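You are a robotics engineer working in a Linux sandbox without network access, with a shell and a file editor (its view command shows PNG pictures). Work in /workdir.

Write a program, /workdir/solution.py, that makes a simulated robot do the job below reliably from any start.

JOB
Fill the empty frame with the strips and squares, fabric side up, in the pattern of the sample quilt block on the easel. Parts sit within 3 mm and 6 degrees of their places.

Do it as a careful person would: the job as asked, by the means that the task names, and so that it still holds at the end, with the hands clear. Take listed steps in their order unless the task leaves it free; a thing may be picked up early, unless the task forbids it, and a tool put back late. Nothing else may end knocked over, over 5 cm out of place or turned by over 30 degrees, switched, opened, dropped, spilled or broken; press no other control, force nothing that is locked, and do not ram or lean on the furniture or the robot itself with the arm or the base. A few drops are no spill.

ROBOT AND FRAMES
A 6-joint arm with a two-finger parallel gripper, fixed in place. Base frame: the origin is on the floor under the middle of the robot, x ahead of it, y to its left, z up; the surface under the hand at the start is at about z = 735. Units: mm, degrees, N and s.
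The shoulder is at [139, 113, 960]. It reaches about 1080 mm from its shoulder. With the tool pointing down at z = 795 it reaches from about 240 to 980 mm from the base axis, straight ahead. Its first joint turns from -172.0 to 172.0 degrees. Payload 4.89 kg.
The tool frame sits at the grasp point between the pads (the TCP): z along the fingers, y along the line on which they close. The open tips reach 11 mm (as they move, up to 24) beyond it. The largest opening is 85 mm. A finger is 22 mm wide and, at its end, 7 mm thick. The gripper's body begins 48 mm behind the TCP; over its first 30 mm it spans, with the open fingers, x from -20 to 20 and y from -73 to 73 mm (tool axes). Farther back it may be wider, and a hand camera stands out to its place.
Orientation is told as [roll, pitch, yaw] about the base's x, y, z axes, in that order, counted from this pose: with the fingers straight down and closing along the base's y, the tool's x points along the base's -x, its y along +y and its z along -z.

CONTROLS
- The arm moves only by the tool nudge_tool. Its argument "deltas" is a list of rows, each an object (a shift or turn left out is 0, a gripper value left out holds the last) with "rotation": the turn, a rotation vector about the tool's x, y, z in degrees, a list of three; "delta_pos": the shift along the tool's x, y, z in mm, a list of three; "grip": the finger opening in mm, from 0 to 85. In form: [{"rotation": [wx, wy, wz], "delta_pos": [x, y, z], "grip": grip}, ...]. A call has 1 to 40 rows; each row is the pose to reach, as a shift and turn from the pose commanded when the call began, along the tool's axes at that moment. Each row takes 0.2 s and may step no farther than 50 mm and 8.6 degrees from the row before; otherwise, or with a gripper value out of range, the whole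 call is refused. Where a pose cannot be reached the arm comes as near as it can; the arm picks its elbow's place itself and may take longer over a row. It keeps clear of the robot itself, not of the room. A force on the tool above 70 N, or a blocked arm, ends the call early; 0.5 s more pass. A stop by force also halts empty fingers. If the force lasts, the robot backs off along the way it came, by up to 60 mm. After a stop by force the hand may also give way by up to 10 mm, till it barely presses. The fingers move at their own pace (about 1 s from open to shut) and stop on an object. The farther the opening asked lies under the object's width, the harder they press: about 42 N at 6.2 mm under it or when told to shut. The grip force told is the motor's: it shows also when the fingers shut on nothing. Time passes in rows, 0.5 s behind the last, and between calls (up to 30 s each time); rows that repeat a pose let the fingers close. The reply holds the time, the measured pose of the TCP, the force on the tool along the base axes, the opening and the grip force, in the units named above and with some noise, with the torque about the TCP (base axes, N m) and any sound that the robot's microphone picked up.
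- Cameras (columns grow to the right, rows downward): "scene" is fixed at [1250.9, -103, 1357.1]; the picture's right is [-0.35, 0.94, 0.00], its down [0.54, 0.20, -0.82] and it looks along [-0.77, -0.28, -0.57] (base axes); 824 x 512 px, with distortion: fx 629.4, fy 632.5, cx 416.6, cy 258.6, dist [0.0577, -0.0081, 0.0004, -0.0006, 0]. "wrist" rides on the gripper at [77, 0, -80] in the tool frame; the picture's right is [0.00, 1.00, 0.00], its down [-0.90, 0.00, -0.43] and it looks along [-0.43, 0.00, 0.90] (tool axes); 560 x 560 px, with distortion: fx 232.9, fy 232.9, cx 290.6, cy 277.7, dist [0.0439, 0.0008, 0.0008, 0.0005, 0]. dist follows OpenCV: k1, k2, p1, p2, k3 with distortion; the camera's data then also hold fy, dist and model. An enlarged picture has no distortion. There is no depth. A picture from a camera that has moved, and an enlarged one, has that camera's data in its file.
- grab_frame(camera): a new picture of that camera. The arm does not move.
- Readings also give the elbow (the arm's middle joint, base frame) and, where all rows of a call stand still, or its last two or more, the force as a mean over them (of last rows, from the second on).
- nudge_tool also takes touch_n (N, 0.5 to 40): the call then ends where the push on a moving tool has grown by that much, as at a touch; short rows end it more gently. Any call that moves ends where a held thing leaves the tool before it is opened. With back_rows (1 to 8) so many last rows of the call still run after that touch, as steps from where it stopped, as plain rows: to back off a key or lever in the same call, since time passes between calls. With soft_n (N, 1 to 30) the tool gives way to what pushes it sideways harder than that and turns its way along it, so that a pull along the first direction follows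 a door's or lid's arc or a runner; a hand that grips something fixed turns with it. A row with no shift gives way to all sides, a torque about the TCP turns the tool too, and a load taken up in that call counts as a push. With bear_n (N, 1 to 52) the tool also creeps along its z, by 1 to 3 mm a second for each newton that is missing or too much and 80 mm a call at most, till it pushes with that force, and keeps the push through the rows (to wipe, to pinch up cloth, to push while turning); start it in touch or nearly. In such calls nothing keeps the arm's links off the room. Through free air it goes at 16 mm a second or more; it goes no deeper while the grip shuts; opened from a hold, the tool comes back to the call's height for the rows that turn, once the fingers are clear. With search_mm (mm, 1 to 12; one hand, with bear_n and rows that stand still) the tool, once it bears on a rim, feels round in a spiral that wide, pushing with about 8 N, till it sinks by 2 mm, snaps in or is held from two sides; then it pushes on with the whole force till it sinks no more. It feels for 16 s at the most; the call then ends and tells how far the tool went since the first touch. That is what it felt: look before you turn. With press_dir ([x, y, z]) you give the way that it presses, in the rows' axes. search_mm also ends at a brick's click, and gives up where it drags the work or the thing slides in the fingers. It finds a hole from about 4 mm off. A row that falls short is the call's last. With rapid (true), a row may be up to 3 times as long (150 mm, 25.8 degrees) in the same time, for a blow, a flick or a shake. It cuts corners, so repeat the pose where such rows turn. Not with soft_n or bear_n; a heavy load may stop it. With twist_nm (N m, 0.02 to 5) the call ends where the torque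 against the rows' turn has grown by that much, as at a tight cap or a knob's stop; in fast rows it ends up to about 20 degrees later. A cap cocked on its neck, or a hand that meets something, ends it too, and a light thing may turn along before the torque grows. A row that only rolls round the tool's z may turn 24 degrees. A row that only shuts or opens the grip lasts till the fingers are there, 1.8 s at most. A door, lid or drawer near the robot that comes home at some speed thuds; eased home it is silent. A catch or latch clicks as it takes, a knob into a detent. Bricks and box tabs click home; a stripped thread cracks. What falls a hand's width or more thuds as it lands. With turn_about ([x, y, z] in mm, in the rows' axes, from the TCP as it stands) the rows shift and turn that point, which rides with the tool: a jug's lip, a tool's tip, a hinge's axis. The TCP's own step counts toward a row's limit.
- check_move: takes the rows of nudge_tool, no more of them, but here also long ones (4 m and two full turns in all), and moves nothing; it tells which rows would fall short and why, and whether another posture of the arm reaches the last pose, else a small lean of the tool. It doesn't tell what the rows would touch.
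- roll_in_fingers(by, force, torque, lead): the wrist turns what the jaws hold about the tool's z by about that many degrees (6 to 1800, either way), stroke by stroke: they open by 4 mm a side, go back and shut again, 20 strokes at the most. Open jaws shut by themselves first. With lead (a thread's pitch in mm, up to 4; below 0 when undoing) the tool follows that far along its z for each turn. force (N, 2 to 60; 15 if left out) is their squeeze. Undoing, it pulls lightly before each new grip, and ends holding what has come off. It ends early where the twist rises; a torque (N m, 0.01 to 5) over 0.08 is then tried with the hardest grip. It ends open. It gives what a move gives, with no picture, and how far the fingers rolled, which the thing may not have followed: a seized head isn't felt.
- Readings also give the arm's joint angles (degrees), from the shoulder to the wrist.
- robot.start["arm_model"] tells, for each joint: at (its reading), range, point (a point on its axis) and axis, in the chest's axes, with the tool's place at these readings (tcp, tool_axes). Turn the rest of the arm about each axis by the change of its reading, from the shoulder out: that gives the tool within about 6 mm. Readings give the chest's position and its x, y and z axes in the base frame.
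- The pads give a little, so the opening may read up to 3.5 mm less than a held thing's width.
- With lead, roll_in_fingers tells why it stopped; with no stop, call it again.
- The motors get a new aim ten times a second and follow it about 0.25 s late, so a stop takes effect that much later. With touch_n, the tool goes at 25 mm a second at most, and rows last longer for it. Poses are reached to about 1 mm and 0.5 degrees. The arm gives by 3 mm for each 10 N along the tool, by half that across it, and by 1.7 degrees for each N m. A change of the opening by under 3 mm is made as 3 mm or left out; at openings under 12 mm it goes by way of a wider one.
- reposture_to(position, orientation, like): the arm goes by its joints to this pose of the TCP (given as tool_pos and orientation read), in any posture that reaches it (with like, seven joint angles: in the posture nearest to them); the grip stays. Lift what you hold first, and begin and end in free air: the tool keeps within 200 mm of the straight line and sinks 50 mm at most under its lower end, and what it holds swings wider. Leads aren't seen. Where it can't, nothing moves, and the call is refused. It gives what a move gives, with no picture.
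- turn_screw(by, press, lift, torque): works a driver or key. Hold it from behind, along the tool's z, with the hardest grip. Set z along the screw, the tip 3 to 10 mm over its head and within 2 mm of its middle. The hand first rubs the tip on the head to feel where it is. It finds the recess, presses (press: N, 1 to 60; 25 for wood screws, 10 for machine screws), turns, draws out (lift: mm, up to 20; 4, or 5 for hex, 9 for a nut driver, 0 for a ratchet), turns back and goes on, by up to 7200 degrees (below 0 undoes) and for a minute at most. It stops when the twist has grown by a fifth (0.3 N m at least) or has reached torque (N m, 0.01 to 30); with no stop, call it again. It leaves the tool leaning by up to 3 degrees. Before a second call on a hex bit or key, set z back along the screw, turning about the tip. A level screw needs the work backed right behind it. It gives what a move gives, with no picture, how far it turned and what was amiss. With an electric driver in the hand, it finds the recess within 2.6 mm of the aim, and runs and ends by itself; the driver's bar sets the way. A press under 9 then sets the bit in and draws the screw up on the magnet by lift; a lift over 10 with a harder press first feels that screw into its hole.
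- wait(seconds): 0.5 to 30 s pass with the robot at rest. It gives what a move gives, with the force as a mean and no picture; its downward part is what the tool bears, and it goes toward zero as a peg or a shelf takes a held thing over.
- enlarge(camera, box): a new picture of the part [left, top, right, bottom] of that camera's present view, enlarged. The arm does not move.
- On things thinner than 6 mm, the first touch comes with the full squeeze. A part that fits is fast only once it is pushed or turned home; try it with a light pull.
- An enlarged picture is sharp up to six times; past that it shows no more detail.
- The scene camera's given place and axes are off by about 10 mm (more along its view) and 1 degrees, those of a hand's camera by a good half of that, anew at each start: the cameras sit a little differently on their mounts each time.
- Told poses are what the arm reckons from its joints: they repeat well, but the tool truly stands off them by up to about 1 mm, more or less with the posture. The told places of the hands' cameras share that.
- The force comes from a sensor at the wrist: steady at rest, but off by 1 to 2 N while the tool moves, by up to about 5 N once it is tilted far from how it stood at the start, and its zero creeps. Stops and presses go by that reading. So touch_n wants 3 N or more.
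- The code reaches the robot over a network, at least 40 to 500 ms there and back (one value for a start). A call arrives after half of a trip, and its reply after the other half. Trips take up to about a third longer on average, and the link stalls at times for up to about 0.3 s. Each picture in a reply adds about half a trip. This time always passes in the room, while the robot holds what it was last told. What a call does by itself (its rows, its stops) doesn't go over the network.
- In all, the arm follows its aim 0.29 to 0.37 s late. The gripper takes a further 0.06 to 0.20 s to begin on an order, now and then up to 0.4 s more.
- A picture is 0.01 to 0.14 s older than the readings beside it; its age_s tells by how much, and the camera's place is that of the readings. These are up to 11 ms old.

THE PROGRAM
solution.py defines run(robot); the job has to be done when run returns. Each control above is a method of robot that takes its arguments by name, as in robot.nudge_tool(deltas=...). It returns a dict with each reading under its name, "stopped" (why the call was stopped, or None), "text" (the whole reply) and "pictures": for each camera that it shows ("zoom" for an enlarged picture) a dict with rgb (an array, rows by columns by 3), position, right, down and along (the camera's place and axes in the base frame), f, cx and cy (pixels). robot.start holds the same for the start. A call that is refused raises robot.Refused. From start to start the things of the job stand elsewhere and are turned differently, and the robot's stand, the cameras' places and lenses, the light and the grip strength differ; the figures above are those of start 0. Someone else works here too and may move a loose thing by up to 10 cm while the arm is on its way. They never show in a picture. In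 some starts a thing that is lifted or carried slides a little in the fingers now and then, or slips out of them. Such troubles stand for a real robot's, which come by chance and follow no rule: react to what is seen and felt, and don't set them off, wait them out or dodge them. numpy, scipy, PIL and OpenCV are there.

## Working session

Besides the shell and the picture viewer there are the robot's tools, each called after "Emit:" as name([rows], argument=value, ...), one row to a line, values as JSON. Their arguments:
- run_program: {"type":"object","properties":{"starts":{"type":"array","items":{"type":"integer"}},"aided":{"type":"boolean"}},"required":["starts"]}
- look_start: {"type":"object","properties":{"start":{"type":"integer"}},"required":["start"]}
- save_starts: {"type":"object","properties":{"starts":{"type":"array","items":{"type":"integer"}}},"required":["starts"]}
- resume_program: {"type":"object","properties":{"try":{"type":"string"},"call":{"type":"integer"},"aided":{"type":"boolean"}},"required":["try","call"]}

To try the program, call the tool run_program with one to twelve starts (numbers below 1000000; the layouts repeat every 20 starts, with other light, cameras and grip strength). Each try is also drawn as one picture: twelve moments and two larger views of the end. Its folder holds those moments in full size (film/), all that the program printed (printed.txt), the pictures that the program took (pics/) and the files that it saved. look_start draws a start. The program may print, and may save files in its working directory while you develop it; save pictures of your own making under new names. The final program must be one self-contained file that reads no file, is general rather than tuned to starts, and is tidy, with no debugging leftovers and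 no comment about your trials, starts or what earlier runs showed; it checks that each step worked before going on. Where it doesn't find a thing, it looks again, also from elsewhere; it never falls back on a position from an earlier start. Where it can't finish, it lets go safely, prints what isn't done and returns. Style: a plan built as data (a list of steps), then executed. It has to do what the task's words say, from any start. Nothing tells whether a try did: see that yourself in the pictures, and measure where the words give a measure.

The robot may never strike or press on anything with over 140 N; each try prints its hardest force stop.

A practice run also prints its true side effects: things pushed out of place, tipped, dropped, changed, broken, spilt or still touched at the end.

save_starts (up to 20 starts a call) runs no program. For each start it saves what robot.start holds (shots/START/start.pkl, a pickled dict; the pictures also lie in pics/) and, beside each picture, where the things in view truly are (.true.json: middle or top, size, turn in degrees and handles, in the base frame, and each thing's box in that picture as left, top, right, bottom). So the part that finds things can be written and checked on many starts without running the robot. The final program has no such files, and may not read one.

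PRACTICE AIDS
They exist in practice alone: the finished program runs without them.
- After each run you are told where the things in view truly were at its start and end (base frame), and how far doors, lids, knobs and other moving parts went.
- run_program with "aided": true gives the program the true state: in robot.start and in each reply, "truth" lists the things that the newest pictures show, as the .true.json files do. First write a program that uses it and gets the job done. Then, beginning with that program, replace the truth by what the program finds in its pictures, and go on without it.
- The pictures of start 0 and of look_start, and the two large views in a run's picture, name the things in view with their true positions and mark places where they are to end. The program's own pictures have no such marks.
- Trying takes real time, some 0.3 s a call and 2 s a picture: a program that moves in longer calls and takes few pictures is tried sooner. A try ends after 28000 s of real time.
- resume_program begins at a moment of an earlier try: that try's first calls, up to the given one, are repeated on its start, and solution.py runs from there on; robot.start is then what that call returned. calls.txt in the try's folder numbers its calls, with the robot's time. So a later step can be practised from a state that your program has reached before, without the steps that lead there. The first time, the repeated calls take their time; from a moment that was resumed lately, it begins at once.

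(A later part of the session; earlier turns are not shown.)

Emit:
run_program(starts=[26,46,41,43,45,47,51], aided=true)

```text
start 26: the program ran to its end; ended at 991 s after 486 calls; force stops 0; side effects: none; picture: runs/024_start26/film.png
truly, at the start (base frame, mm): empty frame middle [377.0, 469.0, 744.0], turned -5.0 degrees; red square middle [500.0, 327.0, 744.0], turned -94.0 degrees; white square middle [387.0, 313.0, 744.0], turned -63.0 degrees; yellow short strip middle [523.0, 552.0, 744.0], turned 175.0 degrees; teal short strip middle [185.0, 416.0, 744.0], turned -44.0 degrees; blue short strip middle [269.0, 333.0, 744.0], turned -174.0 degrees; pink short strip middle [284.0, 794.0, 744.0], turned -33.0 degrees; orange strip middle [137.0, 590.0, 744.0], turned -64.0 degrees; green strip middle [537.0, 420.0, 744.0], turned 177.0 degrees; purple long strip middle [515.0, 702.0, 744.0], turned 35.0 degrees; yellow long strip middle [620.0, 482.0, 744.0], turned -91.0 degrees; pink long strip middle [160.0, 499.0, 744.0], turned 9.0 degrees; quilt block sample middle [344.0, 660.0, 830.0], turned 2.0 degrees
truly, at the end (base frame, mm): empty frame middle [377.0, 469.0, 744.0], turned -4.0 degrees; red square middle [500.0, 327.0, 744.0], turned -94.0 degrees; white square middle [387.0, 313.0, 744.0], turned -63.0 degrees; yellow short strip middle [523.0, 552.0, 744.0], turned 175.0 degrees; teal short strip middle [185.0, 416.0, 744.0], turned -44.0 degrees; blue short strip middle [269.0, 333.0, 744.0], turned -174.0 degrees; pink short strip middle [284.0, 794.0, 744.0], turned -33.0 degrees; orange strip middle [413.0, 467.0, 755.0], turned -94.0 degrees; green strip middle [372.0, 409.0, 755.0], turned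 176.0 degrees; purple long strip middle [316.0, 463.0, 755.0], turned 86.0 degrees; yellow long strip middle [369.0, 531.0, 755.0], turned -4.0 degrees; pink long strip middle [437.0, 465.0, 755.0], turned -94.0 degrees; battery tea light middle [-30.0, 435.0, 753.0], turned 0.0 degrees; quilt block sample middle [344.0, 660.0, 830.0], turned 2.0 degrees; lantern roof middle [10.0, 615.0, 761.0], turned 4.0 degrees
lay the pink strip of 3 cells: the arm fell short of its aim
lay the pink strip of 3 cells: the arm fell short of its aim
lay the pink strip of 3 cells: the arm fell short of its aim
lay the pink strip of 3 cells: the arm fell short of its aim
lay the pink strip of 3 cells: the arm fell short of its aim
lay the pink strip of 3 cells: the arm fell short of its aim
lay the pink strip of 3 cells: the arm fell short of its aim
lay the pink strip of 3 cells: the arm fell short of its aim
Not done: lay the pink strip of 3 cells; lay the blue strip of 3 cells; lay the teal strip of 2 cell

start 46: the program ran to its end; ended at 1007 s after 472 calls; force stops 0; side effects: none; picture: runs/024_start46/film.png
truly, at the start (base frame, mm): empty frame middle [377.0, 469.0, 744.0], turned -5.0 degrees; red square middle [500.0, 327.0, 744.0], turned -94.0 degrees; white square middle [387.0, 313.0, 744.0], turned -63.0 degrees; yellow short strip middle [523.0, 552.0, 744.0], turned 175.0 degrees; teal short strip middle [185.0, 416.0, 744.0], turned -44.0 degrees; blue short strip middle [269.0, 333.0, 744.0], turned -174.0 degrees; pink short strip middle [284.0, 794.0, 744.0], turned -33.0 degrees; orange strip middle [137.0, 590.0, 744.0], turned -64.0 degrees; green strip middle [537.0, 420.0, 744.0], turned 177.0 degrees; purple long strip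 middle [515.0, 702.0, 744.0], turned 35.0 degrees; yellow long strip middle [620.0, 482.0, 744.0], turned -91.0 degrees; pink long strip middle [160.0, 499.0, 744.0], turned 9.0 degrees; quilt block sample middle [344.0, 660.0, 830.0], turned 2.0 degrees; lantern roof middle [10.0, 615.0, 761.0], turned 4.0 degrees; battery tea light middle [-30.0, 435.0, 753.0], turned 0.0 degrees
truly, at the end (base frame, mm): empty frame middle [376.0, 468.0, 744.0], turned -5.0 degrees; red square middle [500.0, 327.0, 744.0], turned -94.0 degrees; white square middle [387.0, 313.0, 744.0], turned -63.0 degrees; yellow short strip middle [523.0, 552.0, 744.0], turned 175.0 degrees; teal short strip middle [185.0, 416.0, 744.0], turned -44.0 degrees; blue short strip middle [269.0, 333.0, 744.0], turned -174.0 degrees; pink short strip middle [284.0, 794.0, 744.0], turned -33.0 degrees; orange strip middle [413.0, 465.0, 755.0], turned -95.0 degrees; green strip middle [371.0, 408.0, 755.0], turned 175.0 degrees; purple long strip middle [315.0, 461.0, 755.0], turned 85.0 degrees; yellow long strip middle [369.0, 530.0, 755.0], turned -5.0 degrees; pink long strip middle [437.0, 463.0, 755.0], turned -95.0 degrees; battery tea light middle [-30.0, 435.0, 753.0], turned 0.0 degrees; quilt block sample middle [344.0, 660.0, 830.0], turned 2.0 degrees; lantern roof middle [10.0, 615.0, 761.0], turned 4.0 degrees
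lay the pink strip of 3 cells: the arm fell short of its aim
lay the pink strip of 3 cells: the arm fell short of its aim
lay the pink strip of 3 cells: the arm fell short of its aim
lay the pink strip of 3 cells: the arm fell short of its aim
lay the pink strip of 3 cells: the arm fell short of its aim
lay the pink strip of 3 cells: the arm fell short of its aim
lay the pink strip of 3 cells: the arm fell short of its aim
lay the pink strip of 3 cells: the arm fell short of its aim
Not done: lay the pink strip of 3 cells; lay the blue strip of 3 cells; lay the teal strip of 2 cell

start 41: the program ran to its end; ended at 663 s after 325 calls; force stops 0; side effects: none; picture: runs/024_start41/film.png
truly, at the start (base frame, mm): empty frame middle [351.0, -484.0, 744.0], turned 2.0 degrees; red square middle [161.0, -477.0, 744.0], turned -73.0 degrees; white square middle [588.0, -579.0, 744.0], turned 24.0 degrees; yellow short strip middle [443.0, -320.0, 744.0], turned -95.0 degrees; teal short strip middle [640.0, -629.0, 744.0], turned -83.0 degrees; blue short strip middle [655.0, -403.0, 744.0], turned 5.0 degrees; pink short strip middle [580.0, -651.0, 744.0], turned -69.0 degrees; orange strip middle [504.0, -380.0, 744.0], turned -177.0 degrees; green strip middle [289.0, -348.0, 744.0], turned 11.0 degrees; purple long strip middle [387.0, -635.0, 744.0], turned 14.0 degrees; yellow long strip middle [152.0, -344.0, 744.0], turned -86.0 degrees; pink long strip middle [533.0, -465.0, 744.0], turned -170.0 degrees
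truly, at the end (base frame, mm): empty frame middle [352.0, -484.0, 744.0], turned 2.0 degrees; red square middle [364.0, -471.0, 755.0], turned -88.0 degrees; white square middle [364.0, -495.0, 755.0], turned 3.0 degrees; yellow short strip middle [340.0, -484.0, 755.0], turned 92.0 degrees; teal short strip middle [351.0, -447.0, 755.0], turned 2.0 degrees; blue short strip middle [388.0, -471.0, 755.0], turned 92.0 degrees; pink short strip middle [365.0, -520.0, 755.0], turned 2.0 degrees; orange strip middle [316.0, -486.0, 755.0], turned -88.0 degrees; green strip middle [350.0, -423.0, 755.0], turned 2.0 degrees; purple long strip middle [412.0, -469.0, 755.0], turned 92.0 degrees; yellow long strip middle [366.0, -544.0, 755.0], turned 2.0 degrees; pink long strip middle [292.0, -486.0, 755.0], turned -88.0 degrees; quilt block sample middle [396.0, -775.0, 830.0], turned -178.0 degrees
The block is laid.

start 43: the program ran to its end; ended at 663 s after 356 calls; force stops 0; side effects: none; picture: runs/024_start43/film.png
truly, at the start (base frame, mm): empty frame middle [472.0, -541.0, 744.0], turned 175.0 degrees; red square middle [229.0, -744.0, 744.0], turned -53.0 degrees; white square middle [652.0, -708.0, 744.0], turned -32.0 degrees; yellow short strip middle [323.0, -530.0, 744.0], turned -22.0 degrees; teal short strip middle [682.0, -407.0, 744.0], turned 52.0 degrees; blue short strip middle [679.0, -501.0, 744.0], turned 25.0 degrees; pink short strip middle [617.0, -651.0, 744.0], turned -159.0 degrees; orange strip middle [420.0, -389.0, 744.0], turned 178.0 degrees; green strip middle [310.0, -393.0, 744.0], turned -145.0 degrees; purple long strip middle [293.0, -629.0, 744.0], turned -172.0 degrees; yellow long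 strip middle [218.0, -508.0, 744.0], turned 65.0 degrees; pink long strip middle [720.0, -568.0, 744.0], turned 175.0 degrees
truly, at the end (base frame, mm): empty frame middle [472.0, -542.0, 744.0], turned 175.0 degrees; red square middle [485.0, -530.0, 755.0], turned -95.0 degrees; white square middle [483.0, -555.0, 755.0], turned -5.0 degrees; yellow short strip middle [459.0, -541.0, 755.0], turned 85.0 degrees; teal short strip middle [475.0, -506.0, 755.0], turned -5.0 degrees; blue short strip middle [509.0, -533.0, 755.0], turned 85.0 degrees; pink short strip middle [481.0, -579.0, 755.0], turned 175.0 degrees; orange strip middle [435.0, -540.0, 755.0], turned -95.0 degrees; green strip middle [477.0, -482.0, 755.0], turned 175.0 degrees; purple long strip middle [533.0, -535.0, 755.0], turned -95.0 degrees; yellow long strip middle [479.0, -603.0, 755.0], turned -5.0 degrees; pink long strip middle [412.0, -537.0, 755.0], turned -95.0 degrees; quilt block sample middle [444.0, -799.0, 830.0], turned -161.0 degrees; lantern roof middle [790.0, -665.0, 761.0], turned -176.0 degrees
The block is laid.

start 45: the program ran to its end; ended at 616 s after 320 calls; force stops 0; side effects: none; picture: runs/024_start45/film.png
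truly, at the start (base frame, mm): empty frame middle [302.0, -445.0, 744.0], turned 178.0 degrees; red square middle [229.0, -323.0, 744.0], turned -75.0 degrees; white square middle [488.0, -426.0, 744.0], turned 105.0 degrees; yellow short strip middle [371.0, -589.0, 744.0], turned 15.0 degrees; teal short strip middle [516.0, -500.0, 744.0], turned -155.0 degrees; blue short strip middle [479.0, -334.0, 744.0], turned 158.0 degrees; pink short strip middle [568.0, -615.0, 744.0], turned 72.0 degrees; orange strip middle [645.0, -461.0, 744.0], turned 93.0 degrees; green strip middle [135.0, -307.0, 744.0], turned 28.0 degrees; purple long strip middle [151.0, -638.0, 744.0], turned -122.0 degrees; yellow long strip middle [129.0, -438.0, 744.0], turned 93.0 degrees; pink long strip middle [442.0, -544.0, 744.0], turned 90.0 degrees; quilt block sample middle [330.0, -719.0, 830.0], turned 180.0 degrees
truly, at the end (base frame, mm): empty frame middle [301.0, -445.0, 744.0], turned 179.0 degrees; red square middle [313.0, -433.0, 755.0], turned -91.0 degrees; white square middle [312.0, -457.0, 755.0], turned 88.0 degrees; yellow short strip middle [288.0, -445.0, 755.0], turned 89.0 degrees; teal short strip middle [302.0, -408.0, 755.0], turned 179.0 degrees; blue short strip middle [338.0, -434.0, 755.0], turned 89.0 degrees; pink short strip middle [312.0, -482.0, 755.0], turned -1.0 degrees; orange strip middle [264.0, -445.0, 755.0], turned 89.0 degrees; green strip middle [303.0, -384.0, 755.0], turned -1.0 degrees; purple long strip middle [362.0, -434.0, 755.0], turned -91.0 degrees; yellow long strip middle [311.0, -506.0, 755.0], turned 179.0 degrees; pink long strip middle [240.0, -444.0, 755.0], turned 89.0 degrees; quilt block sample middle [330.0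, -719.0, 830.0], turned 180.0 degrees
The block is laid.

start 47: the program ran to its end; ended at 674 s after 307 calls; force stops 0; side effects: none; picture: runs/024_start47/film.png
truly, at the start (base frame, mm): empty frame middle [485.0, -430.0, 744.0], turned 180.0 degrees; red square middle [516.0, -288.0, 744.0], turned 2.0 degrees; white square middle [729.0, -528.0, 744.0], turned 69.0 degrees; yellow short strip middle [239.0, -604.0, 744.0], turned 73.0 degrees; teal short strip middle [621.0, -565.0, 744.0], turned -178.0 degrees; blue short strip middle [711.0, -438.0, 744.0], turned 79.0 degrees; pink short strip middle [529.0, -557.0, 744.0], turned 6.0 degrees; orange strip middle [796.0, -377.0, 744.0], turned -173.0 degrees; green strip middle [326.0, -287.0, 744.0], turned -67.0 degrees; purple long strip middle [369.0, -570.0, 744.0], turned 169.0 degrees; yellow long strip middle [288.0, -415.0, 744.0], turned 82.0 degrees; pink long strip middle [639.0, -350.0, 744.0], turned -93.0 degrees
truly, at the end (base frame, mm): empty frame middle [485.0, -429.0, 744.0], turned 180.0 degrees; red square middle [498.0, -417.0, 755.0], turned 0.0 degrees; white square middle [497.0, -442.0, 755.0], turned 90.0 degrees; yellow short strip middle [473.0, -430.0, 755.0], turned 90.0 degrees; teal short strip middle [486.0, -393.0, 755.0], turned 180.0 degrees; blue short strip middle [522.0, -417.0, 755.0], turned 90.0 degrees; pink short strip middle [497.0, -466.0, 755.0], turned 0.0 degrees; orange strip middle [449.0, -430.0, 755.0], turned -90.0 degrees; green strip middle [485.0, -369.0, 755.0], turned 0.0 degrees; purple long strip middle [546.0, -418.0, 755.0], turned -90.0 degrees; yellow long strip middle [497.0, -490.0, 755.0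], turned 0.0 degrees; pink long strip middle [425.0, -429.0, 755.0], turned -90.0 degrees; quilt block sample middle [496.0, -702.0, 830.0], turned 172.0 degrees
The block is laid.

start 51: the program ran to its end; ended at 641 s after 338 calls; force stops 0; side effects: none; picture: runs/024_start51/film.png
truly, at the start (base frame, mm): empty frame middle [470.0, -466.0, 744.0], turned 6.0 degrees; red square middle [423.0, -651.0, 744.0], turned -149.0 degrees; white square middle [530.0, -677.0, 744.0], turned -43.0 degrees; yellow short strip middle [482.0, -600.0, 744.0], turned -43.0 degrees; teal short strip middle [591.0, -630.0, 744.0], turned 27.0 degrees; blue short strip middle [632.0, -425.0, 744.0], turned -25.0 degrees; pink short strip middle [675.0, -685.0, 744.0], turned -178.0 degrees; orange strip middle [773.0, -455.0, 744.0], turned -142.0 degrees; green strip middle [269.0, -567.0, 744.0], turned 99.0 degrees; purple long strip middle [273.0, -692.0, 744.0], turned -149.0 degrees; yellow long strip middle [316.0, -436.0, 744.0], turned 127.0 degrees; pink long strip middle [671.0, -565.0, 744.0], turned 174.0 degrees
truly, at the end (base frame, mm): empty frame middle [468.0, -466.0, 744.0], turned 6.0 degrees; red square middle [479.0, -452.0, 755.0], turned -174.0 degrees; white square middle [482.0, -476.0, 755.0], turned -85.0 degrees; yellow short strip middle [456.0, -466.0, 755.0], turned 96.0 degrees; teal short strip middle [465.0, -429.0, 755.0], turned 6.0 degrees; blue short strip middle [503.0, -450.0, 755.0], turned -84.0 degrees; pink short strip middle [484.0, -501.0, 755.0], turned -174.0 degrees; orange strip middle [432.0, -469.0, 755.0], turned -84.0 degrees; green strip middle [462.0, -405.0, 755.0], turned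 -174.0 degrees; purple long strip middle [527.0, -447.0, 755.0], turned -84.0 degrees; yellow long strip middle [487.0, -525.0, 755.0], turned -174.0 degrees; pink long strip middle [408.0, -472.0, 755.0], turned 96.0 degrees; quilt block sample middle [455.0, -817.0, 830.0], turned -161.0 degrees
The block is laid.
```

```bash
cd /workdir; wc -l src/*; cat src/a_head.py src/b_vision.py
```

```text
  147 src/a_head.py
  374 src/b_vision.py
  265 src/c_search.py
  190 src/d_arm.py
  741 src/e_job.py
 1717 total
"""Fill the empty frame with the strips and squares in the pattern of the sample block."""
import heapq
from dataclasses import dataclass
from itertools import product

import cv2
import numpy as np
from scipy.ndimage import gaussian_filter1d, map_coordinates
from scipy.optimize import least_squares
from scipy.spatial.transform import Rotation

# The kit, in mm.
CELL = 24.0
GRID = 6
PIECE_H = 18.0
BEVEL = 1.0
FRAME_OUT = 84.5
FRAME_IN = 72.5
FRAME_BEVEL = 1.5
PLAY = FRAME_IN - GRID * CELL / 2
FLOOR_H = 11.0
WALL_H = 19.0
SAMPLE_H = 122.0
SAMPLE_SLOPE = 60.0
TABLE_Z = 735.0
KIT = [("red", 1), ("white", 1), ("yellow", 2), ("teal", 2), ("blue", 3), ("pink", 3),
       ("orange", 4), ("green", 4), ("purple", 5), ("yellow", 5), ("pink", 6)]

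# Tints are (log R/G, log G/B), counted from the tint of the table top.
TABLE_TINT = np.array([0.21, 0.32])
TINTS = {"red": (1.0, -0.31), "white": (-0.15, -0.26), "yellow": (0.02, 0.88),
         "teal": (-1.17, -0.29), "blue": (-0.57, -0.74), "pink": (0.36, -0.50),
         "orange": (0.44, 0.43), "green": (-0.64, 0.49), "purple": (0.29, -0.78),
         "wood": (0.15, 0.18)}
SHADED_TINTS = {"pink": (0.42, -0.28), "blue": (-0.32, -0.5), "teal": (-0.85, -0.1), "purple": (0.3, -0.5)}
COLOURS = sorted({colour for colour, _ in KIT})

# A face is fabric if the motifs of a print cover more than this share of it.
PRINTED = 0.025

UP = np.array([0.0, 0.0, 1.0])


def first(pair):
    return pair[0]


def wrap(angle, period=360.0):
    return (angle + period / 2) % period - period / 2


def heading(yaw):
    return np.array([np.cos(np.radians(yaw)), np.sin(np.radians(yaw)), 0.0])


def bearing(vector):
    return np.degrees(np.arctan2(vector[1], vector[0]))


class Pose:
    """A place and a set of axes."""

    def __init__(self, pos, axes):
        self.pos, self.axes = np.array(pos, float), np.array(axes, float)

    @staticmethod
    def at(x=0.0, y=0.0, z=0.0, yaw=0.0, pitch=0.0, roll=0.0):
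        return Pose([x, y, z], Rotation.from_euler("xyz", [roll, pitch, yaw], degrees=True).as_matrix())

    def __mul__(self, other):
        return Pose(self.out(other.pos), self.axes @ other.axes)

    def inverse(self):
        return Pose(-self.pos @ self.axes, self.axes.T)

    def out(self, points):
        return np.asarray(points) @ self.axes.T + self.pos

    def into(self, points):
        return (np.asarray(points) - self.pos) @ self.axes

    def shifted(self, shift):
        return Pose(self.pos + shift, self.axes)

    @property
    def yaw(self):
        return bearing(self.axes[:, 0])

    @property
    def tilt(self):
        return np.degrees(np.arccos(np.clip(self.axes[2, 2], -1, 1)))


@dataclass
class Box:
    """A block that stands on the origin of its pose."""
    pose: Pose
    length: float
    width: float
    height: float
    colour: str = None

    def corners(self, margin=0.0):
        x, y = self.length / 2 + margin, self.width / 2 + margin
        return self.pose.out(list(product((-x, x), (-y, y), (0, self.height))))

    def crossed(self, eye, points):
        """Whether the block lies between the eye and each of the points."""
        start = self.pose.into(eye)
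        way = self.pose.into(points) - start
        way = np.where(np.abs(way) < 1e-9, 1e-9, way)
        corner = np.array([self.length / 2, self.width / 2, self.height]) - (BEVEL / 2, BEVEL / 2, BEVEL)
        low, high = (corner * (-1, -1, 0) - start) / way, (corner - start) / way
        enter, leave = np.minimum(low, high).max(-1), np.maximum(low, high).min(-1)
        return (enter < leave) & (enter < 1) & (leave > 0)

    def distance(self, points):
        local = self.pose.into(points) - UP * self.height / 2
        over = np.abs(local) - np.array([self.length, self.width, self.height]) / 2
        return np.linalg.norm(np.maximum(over, 0), axis=-1) + np.minimum(over.max(-1), 0)


@dataclass
class Easel:
    """The easel, by the point on the table under the middle of the sample, with x to the viewer's right."""
    pose: Pose
    HALF_WIDTH = 85.0
    PROFILE = np.array([(-49, 0), (-49, 46), (-37, 60), (36, 185), (51, 191), (68, 182), (104, 0)], float)

    @property
    def face(self):
        return self.pose * Pose.at(z=SAMPLE_H, roll=SAMPLE_SLOPE)

    def planes(self):
        edges = np.diff(self.PROFILE, axis=0)
        normals = np.c_[np.zeros(len(edges)), -edges[:, 1], edges[:, 0]] / np.hypot(*edges.T)[:, None]
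        return normals, np.sum(normals[:, 1:] * self.PROFILE[:-1], 1)

    def distance(self, points):
        local = self.pose.into(points)
        normals, limits = self.planes()
        over = np.stack([np.abs(local[..., 0]) - self.HALF_WIDTH, (local @ normals.T - limits).max(-1)], -1)
        return np.linalg.norm(np.maximum(over, 0), axis=-1) + np.minimum(over.max(-1), 0)

    def boxes(self):
        """The board and the foot, as far as they block a view."""
        return [Box(self.face * Pose.at(z=-30), 176, 176, 32), Box(self.pose * Pose.at(y=-20), 176, 64, 48)]
def tint_of(rgb):
    """Tint and log brightness of colours."""
    log = np.log(rgb + 4.0)
    return np.stack([log[..., 0] - log[..., 1], log[..., 1] - log[..., 2], log.mean(-1)], -1)


def table_tint(rgb):
    """The commonest wood-like tint in the middle of a picture."""
    rows, cols = rgb.shape[:2]
    part = cv2.blur(rgb[rows // 8:rows * 7 // 8, cols // 6:cols * 5 // 6].astype(np.float32), (5, 5))
    tints = tint_of(part[::3, ::3]).reshape(-1, 3)
    tints = tints[tints[:, 2] > np.percentile(tints[:, 2], 45), :2]
    mode = TABLE_TINT
    for reach in (0.2, 0.12, 0.08, 0.05, 0.05, 0.04):
        near = np.linalg.norm(tints - mode, axis=1) < reach
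        if near.any():
            mode = np.median(tints[near], axis=0)
    return mode


def likeness(tints, colour):
    """About 1 where the tint is that of the colour, lit or shaded; 0 on the table and on unlike colours."""
    levels = []
    for x, y in {TINTS[colour], SHADED_TINTS.get(colour, TINTS[colour])}:
        size = float(np.hypot(x, y))
        along = (tints[..., 0] * x + tints[..., 1] * y) / size ** 2
        across = np.abs(tints[..., 0] * y - tints[..., 1] * x) / size
        off = np.maximum(across - 0.07 - 0.2 * size * np.maximum(along, 0), 0) / (0.3 * size + 0.05)
        if colour in ("wood", "white"):
            off = off + np.maximum(along - 2.2, 0)
        levels.append(np.minimum(along, 1) - off)
    return np.clip(np.max(levels, axis=0), -0.3, 1)


def alike_boxes(boxes, colour):
    return [box for box in boxes if box.colour and likeness(np.array(TINTS[box.colour]), colour) > 0.45]


def mismatches(tints):
    """For each colour of the kit, how much farther it lies from the tints than the nearest one does."""
    apart = np.array([np.linalg.norm(tints[..., :2] - TINTS[colour], axis=-1) for colour in COLOURS])
    return dict(zip(COLOURS, apart - apart.min(0)))


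def level_grid(middle, reach, step):
    ticks = np.arange(-reach, reach + step / 2, step)
    return middle + np.stack([*np.meshgrid(ticks, ticks), np.zeros((len(ticks),) * 2)], -1)


class View:
    """A picture with its camera; mount is the correction to the camera's told place."""

    def __init__(self, picture, tint, mount=None, blockers=()):
        self.rgb = np.asarray(picture["rgb"], np.float32)
        left, _, right = np.linalg.svd(np.array([picture[k] for k in ("right", "down", "along")]).T)
        self.told = Pose(picture["position"], left @ right)
        self.focal = np.array([picture["f"], picture.get("fy", picture["f"])])
        self.centre = np.array([picture["cx"], picture["cy"]])
        self.dist = picture.get("dist", np.zeros(5))
        self.tint = np.r_[tint, 0].astype(np.float32)
        self.blockers = list(blockers)
        self.remount(np.zeros(6) if mount is None else mount)

    def remount(self, mount):
        self.camera = self.told * Pose.at(*mount)

    def project(self, points):
        local = self.camera.into(points)
        depth = np.maximum(local[..., 2], 1e-3)
        x, y = np.clip(local[..., 0] / depth, -3, 3), np.clip(local[..., 1] / depth, -3, 3)
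        k1, k2, p1, p2, k3 = self.dist
        r2 = x * x + y * y
        gain = 1 + np.minimum(r2, 3) * (k1 + np.minimum(r2, 3) * (k2 + np.minimum(r2, 3) * k3))
        return np.stack([x * gain + 2 * p1 * x * y + p2 * (r2 + 2 * x * x),
                         y * gain + 2 * p2 * x * y + p1 * (r2 + 2 * y * y)], -1) * self.focal + self.centre

    def colours(self, points):
        """The colours at a two-dimensional array of points, and which of them are in the picture."""
        pixels = self.project(points).astype(np.float32)
        inside = ((pixels >= 0) & (pixels <= np.array(self.rgb.shape[1::-1]) - 1)).all(-1)
        return cv2.remap(self.rgb, pixels, None, cv2.INTER_LINEAR, borderMode=cv2.BORDER_REPLICATE), inside

    def grain(self, point):
        """The size of a pixel at the point, in mm."""
        return np.linalg.norm(point - self.camera.pos) / self.focal[0]

    def tints(self, rgb):
        return tint_of(rgb) - self.tint

    def hidden(self, points, boxes=()):
        hidden = np.zeros(points.shape[:-1], bool)
        for box in [*self.blockers, *boxes]:
            hidden |= box.crossed(self.camera.pos, points)
        return hidden

    def plan(self, middle, reach, step, boxes=()):
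        """Tints on a level square round the middle (rows along y), and where they are valid."""
        points = level_grid(middle, reach, step)
        rgb, inside = self.colours(points)
        return self.tints(cv2.GaussianBlur(rgb, (0, 0), 0.7)), inside & ~self.hidden(points, boxes)


@dataclass
class Ring:
    """Four edges round a pose, facing out (1) or in (-1), with the cross-sections (offset, height) they may show.

    Inside lies the named colour or, with None, a plain face that is told by its own colour.
    """
    colour: str
    halves: tuple
    sections: list
    facing: int = 1
    pose: Pose = Pose.at()

    def edges(self, eye):
        """The outline as seen from the eye: (side, middle, direction, outward normal, half length) each."""
        eye = self.pose.into(eye)
        for side in range(4):
            normal, half = heading(90 * side), self.halves[side % 2]

            def slope(corner):
                return self.facing * (half + corner[0] - eye @ normal) / max(eye[2] - corner[1], 1)

            for offset, z in {max(section, key=slope) for section in self.sections}:
                yield (side, self.pose.out(normal * (half + offset) + UP * z), self.pose.axes @ heading(90 * side + 90),
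                       self.pose.axes @ normal * self.facing, self.halves[1 - side % 2])


def piece_size(cells):
    return cells * CELL, CELL, PIECE_H


def standing_box(pose, colour, cells):
    """The piece with this pose as a box that stands on its lowest face."""
    middle = pose * Pose.at(z=PIECE_H / 2)
    turns = [Pose.at(roll=roll) for roll in range(0, 360, 90)] + [Pose.at(pitch=pitch) for pitch in (90, -90)]
    turn = min(turns, key=lambda turn: (middle * turn).tilt)
    size = np.abs(piece_size(cells) @ turn.axes)
    return Box(middle * turn * Pose.at(z=-size[2] / 2), *size, colour)


def box_shape(colour, size, pose=Pose.at()):
    """The outline of a piece; the sides of a white one look white only where they are lit."""
    length, width, height = size
    top = [(0, height - BEVEL), (-BEVEL, height)]
    return [Ring(colour, (length / 2, width / 2), [top + [(0, BEVEL)]] + [top] * (colour == "white"), 1, pose)]


def top_shape(colour, cells, pose):
    return [Ring(colour, (cells * CELL / 2, CELL / 2), [[(-BEVEL / 2, PIECE_H - BEVEL / 2)]], 1, pose)]


def frame_shape():
    return [Ring(None, (FRAME_OUT,) * 2, [[(0, WALL_H)]]),
            Ring("wood", (FRAME_IN,) * 2, [[(0, FLOOR_H), (0, WALL_H - FRAME_BEVEL)]], -1)]


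@dataclass
class Marks:
    """Outline points found in a view: their rays in the camera's axes and their edges on the shape."""
    rays: np.ndarray
    points: np.ndarray
    directions: np.ndarray
    normals: np.ndarray
    edge: np.ndarray
    sought: np.ndarray
    lengthwise: np.ndarray

    def misses(self, camera, pose):
        """How far each ray passes outside its edge, in mm."""
        local = pose.inverse() * camera
        across = np.cross(self.rays @ local.axes.T, self.directions)
        across /= np.linalg.norm(across, axis=1, keepdims=True)
        across *= np.sign(np.sum(across * self.normals, 1, keepdims=True))
        return np.sum((local.pos - self.points) * across, 1)


def colour_ends(rgb, tints, colour, offsets):
    """For each line of samples, the offset where the colour ends and whether that is clear."""
    if colour is None:
        apart = (tints - tints[:, :4].mean(1, keepdims=True)) * np.array([2.5, 2.5, 1.0])
        level = -np.tanh(np.linalg.norm(apart, axis=-1) / 0.35)
    elif colour == "white":
        level = 0.5 * likeness(tints, colour) + tints[..., 2]
    else:
        level = likeness(tints, colour)
    fall = -gaussian_filter1d(level, 2.0, axis=1, order=1) * 5
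    weighed = fall * np.exp(-0.5 * (offsets / offsets[-1]) ** 2)
    rows, best = np.arange(len(rgb)), weighed[:, 5:-5].argmax(1) + 5
    clear = (fall[rows, best] > 0.15) & (fall[rows, best] >= 0.97 * np.maximum(fall[rows, best - 1], fall[rows, best + 1]))
    sharp = np.linalg.norm(gaussian_filter1d(rgb, 1.2, axis=1, order=1), axis=-1)
    best += np.array([sharp[rows, best + k] for k in range(-2, 3)]).argmax(0) - 2
    before, peak, after = (sharp[rows, best + k] for k in (-1, 0, 1))
    between = np.clip((before - after) / np.minimum(2 * (before - 2 * peak + after), -1e-6), -0.5, 0.5)
    return offsets[best] + between * (offsets[1] - offsets[0]), clear


def find_marks(view, shape, pose, reach, boxes=()):
    """Look along the outline, within reach of it, for the places where the shape's colour ends."""
    eye = pose.into(view.camera.pos)
    found, sought, lengthwise = [], np.zeros(4 * len(shape), int), np.zeros(4 * len(shape), bool)
    for index, ring in enumerate(shape):
        alike = alike_boxes(boxes, ring.colour) if ring.colour else []
        for side, middle, direction, normal, half in ring.edges(eye):
            step = max(view.grain(pose.out(middle)) / 2, reach / 30)
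            offsets = np.arange(-int(reach / step) - 6, int(reach / step) + 7) * step
            span = half - min(3 + reach / 2, half / 2)
            points = middle + np.linspace(-span, span, int(np.clip(span, 8, 40)))[:, None] * direction
            comb = offsets[:, None] * normal + np.linspace(-1, 1, 5)[:, None, None] * direction
            rgb, inside = view.colours(pose.out(points[:, None] + comb.reshape(-1, 3)))
            rgb = rgb.reshape(len(points), 5, -1, 3).mean(1)
            offset, clear = colour_ends(rgb, view.tints(rgb), ring.colour, offsets)
            visible = inside.all(1) & ~view.hidden(pose.out(points + UP * 0.6), boxes)
            if ring.colour is None:
                visible &= ~view.hidden(pose.out(points + offsets[0] * normal + UP * 0.6), boxes)
            for box in alike:
                beside = pose.out(points + (reach + 1) * normal)
                visible &= ~box.crossed(view.camera.pos, 2 * beside - view.camera.pos)
            rays = view.camera.into(pose.out(points + offset[:, None] * normal))
            edge = 4 * index + side
            found += [(rays[i], points[i], direction, normal, edge) for i in np.flatnonzero(visible & clear)]
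            sought[edge], lengthwise[edge] = max(sought[edge], visible.sum()), abs(direction[0]) > 0.7
    columns = [np.array([f[k] for f in found]).reshape(-1, 3) for k in range(4)]
    return Marks(*columns, np.array([f[4] for f in found], int), sought, lengthwise)


def soften(misses, scale):
    """Residuals whose squares add up to a loss that discounts outliers."""
    return np.sign(misses) * np.sqrt(np.log1p((misses / scale) ** 2))


@dataclass
class Fit:
    """A fitted pose; for each edge of the shape, how many marks were sought and how many lie on it."""
    pose: Pose
    hits: np.ndarray
    sought: np.ndarray
    lengthwise: np.ndarray

    @property
    def share(self):
        return self.hits.sum() / max(self.sought.sum(), 1)

    @property
    def fixed(self):
        """Whether most of the outline was found, along both of the shape's axes."""
        return all(self.hits[way].sum() >= max(4, 0.35 * self.sought[way].sum())
                   for way in (self.lengthwise, ~self.lengthwise))

    @property
    def whole(self):
        """Whether something was found and no edge that should show is missing."""
        return self.hits.sum() >= 4 and np.all((self.hits >= 0.2 * self.sought) | (self.sought < 6))

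    @property
    def sound(self):
        return self.fixed and self.whole


def fit_shape(views, shape, pose, slack, reaches, boxes=()):
    """Move the pose till the outline matches; slack says how freely in x, y, z, yaw, pitch and roll."""
    slack = np.array(slack, float)
    free = slack > 0

    def moved(values):
        change = np.zeros(6)
        change[free] = values
        return pose * Pose.at(*change)

    values, grain = np.zeros(free.sum()), max(view.grain(pose.pos) for view in views)
    for reach in reaches:
        marks = [find_marks(view, shape, moved(values), reach, boxes) for view in views]

        def residuals(trial):
            there = moved(trial)
            misses = [m.misses(view.camera, there) for m, view in zip(marks, views)]
            return np.r_[soften(np.concatenate(misses), max(reach / 5, grain)), trial / slack[free]]

        values = least_squares(residuals, values, method="lm", max_nfev=80).x
    pose, hits = moved(values), 0
    for m, view in zip(marks, views):
        close = np.abs(m.misses(view.camera, pose)) < max(reaches[-1] / 2.5, 1.2 * grain)
        hits = hits + np.minimum(np.bincount(m.edge[close], minlength=len(m.sought)), m.sought)
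    return Fit(pose, hits, sum(m.sought for m in marks), marks[0].lengthwise)


def band_means(image, valid, angle, step):
    """Turn a plan by the angle; gives a function for means over rectangles, and the map back."""
    size = len(image)
    turn = cv2.getRotationMatrix2D(((size - 1) / 2,) * 2, float(angle), 1.0)
    both = cv2.warpAffine(np.dstack([image * valid, valid]).astype(np.float32), turn, (size, size))
    filtered = {}

    def mean(x, y, length, width, unseen):
        key = (int(length / step) | 1, int(width / step) | 1)
        if key not in filtered:
            filtered[key] = cv2.blur(both, key, borderType=cv2.BORDER_CONSTANT)
        moved = np.roll(filtered[key], (-round(y / step), -round(x / step)), (0, 1))
        return moved[..., 0] + (1 - moved[..., 1]) * unseen

    return mean


def best_places(score_at, angles, middle, reach, step, count, apart):
    """The best (score, pose) pairs, some way apart, of a score that is given on turned plans."""
    peaks = []
    for angle in angles:
        score = score_at(angle)
        for _ in range(count):
            row, col = np.unravel_index(score.argmax(), score.shape)
            peaks.append((float(score[row, col]), Pose.at(*middle, angle) * Pose.at(col * step - reach, row * step - reach)))
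            cv2.circle(score, (int(col), int(row)), int(apart / step), -9.0, -1)
    kept = []
    for score, pose in sorted(peaks, key=lambda peak: -peak[0]):
        if all(np.linalg.norm(pose.pos - other.pos) > apart for _, other in kept):
            kept.append((score, pose))
    return kept[:count]


def search_frame(view, middle, reach, contents=()):
    """The likeliest (score, pose) of the frame near a point on the table; contents are the boxes laid in it."""
    step, wall = 2.0, (FRAME_IN + FRAME_OUT) / 2
    tints, valid = view.plan(middle + UP * (WALL_H - 2), reach, step)
    wood = np.clip(likeness(tints, "wood"), 0, 1)
    tints, valid_tops = view.plan(middle + UP * (FLOOR_H + PIECE_H), reach, step)
    tops = [np.clip(likeness(tints, box.colour), 0, 1) for box in contents]

    def score_at(angle):
        mean = band_means(wood, valid, angle, step)
        sides = []
        for x, y in ((1, 0), (0, 1), (-1, 0), (0, -1)):
            size = (6, 130) if x else (130, 6)
            inner, band, outer = (mean(x * r, y * r, *size, 0.3) for r in (wall - 16, wall, wall + 16))
            sides.append(band - (inner + outer) / 2)
        parts = [(np.mean(sides, 0) + np.min(sides, 0)) / 2]
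        for box, top in zip(contents, tops):
            size = np.abs(box.pose.axes @ (box.length, box.width, 0))[:2]
            parts.append(band_means(top, valid_tops, angle, step)(*box.pose.pos[:2], *size, 0.5))
        return np.mean(parts, 0)

    return best_places(score_at, np.arange(0, 360 if contents else 90, 3), middle, reach, step, 1, 50)[0]


def calibrate(views, frame):
    """The hand camera's mount, the frame's pose and the worst view's share of hits, from views at several yaws."""
    rim, values = frame_shape()[:1], np.zeros(11)
    slack = np.array([6, 6, 10, 0.3, 1, 1, 30, 30, 10, 0.3, 0.3])

    def moved(trial):
        return frame * Pose.at(trial[6], trial[7], 0, *trial[8:])

    def misses(trial):
        return [m.misses(view.told * Pose.at(*trial[:6]), moved(trial)) for m, view in zip(marks, views)]

    def solve(scale):
        return least_squares(lambda trial: np.r_[soften(np.concatenate(misses(trial)), scale),
                                                 trial / slack * 0.1 / scale], values, method="lm").x

    marks = []
    for view in views:
        pose = search_frame(view, frame.pos, 140)[1]
        pose = pose * Pose.at(yaw=90 * round((frame.yaw - pose.yaw) / 90))
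        pose = fit_shape([view], frame_shape()[1:], pose, (9, 9, 12, 2, 0.3, 0.3), (8, 5, 3)).pose
        pose = fit_shape([view], frame_shape(), pose, (9, 9, 12, 2, 1, 1), (3, 2, 1.5)).pose
        marks.append(find_marks(view, rim, pose, 1.5))
    for scale in (20, 3, 0.6):
        values = solve(scale)
    for reach in (3, 1.5):
        for view in views:
            view.remount(values[:6])
        marks = [find_marks(view, rim, moved(values), reach) for view in views]
        values = solve(reach / 5)
    share = min(np.sum(np.abs(miss) < 1.0) / max(m.sought.sum(), 1) for miss, m in zip(misses(values), marks))
    return values[:6], moved(values), share
```

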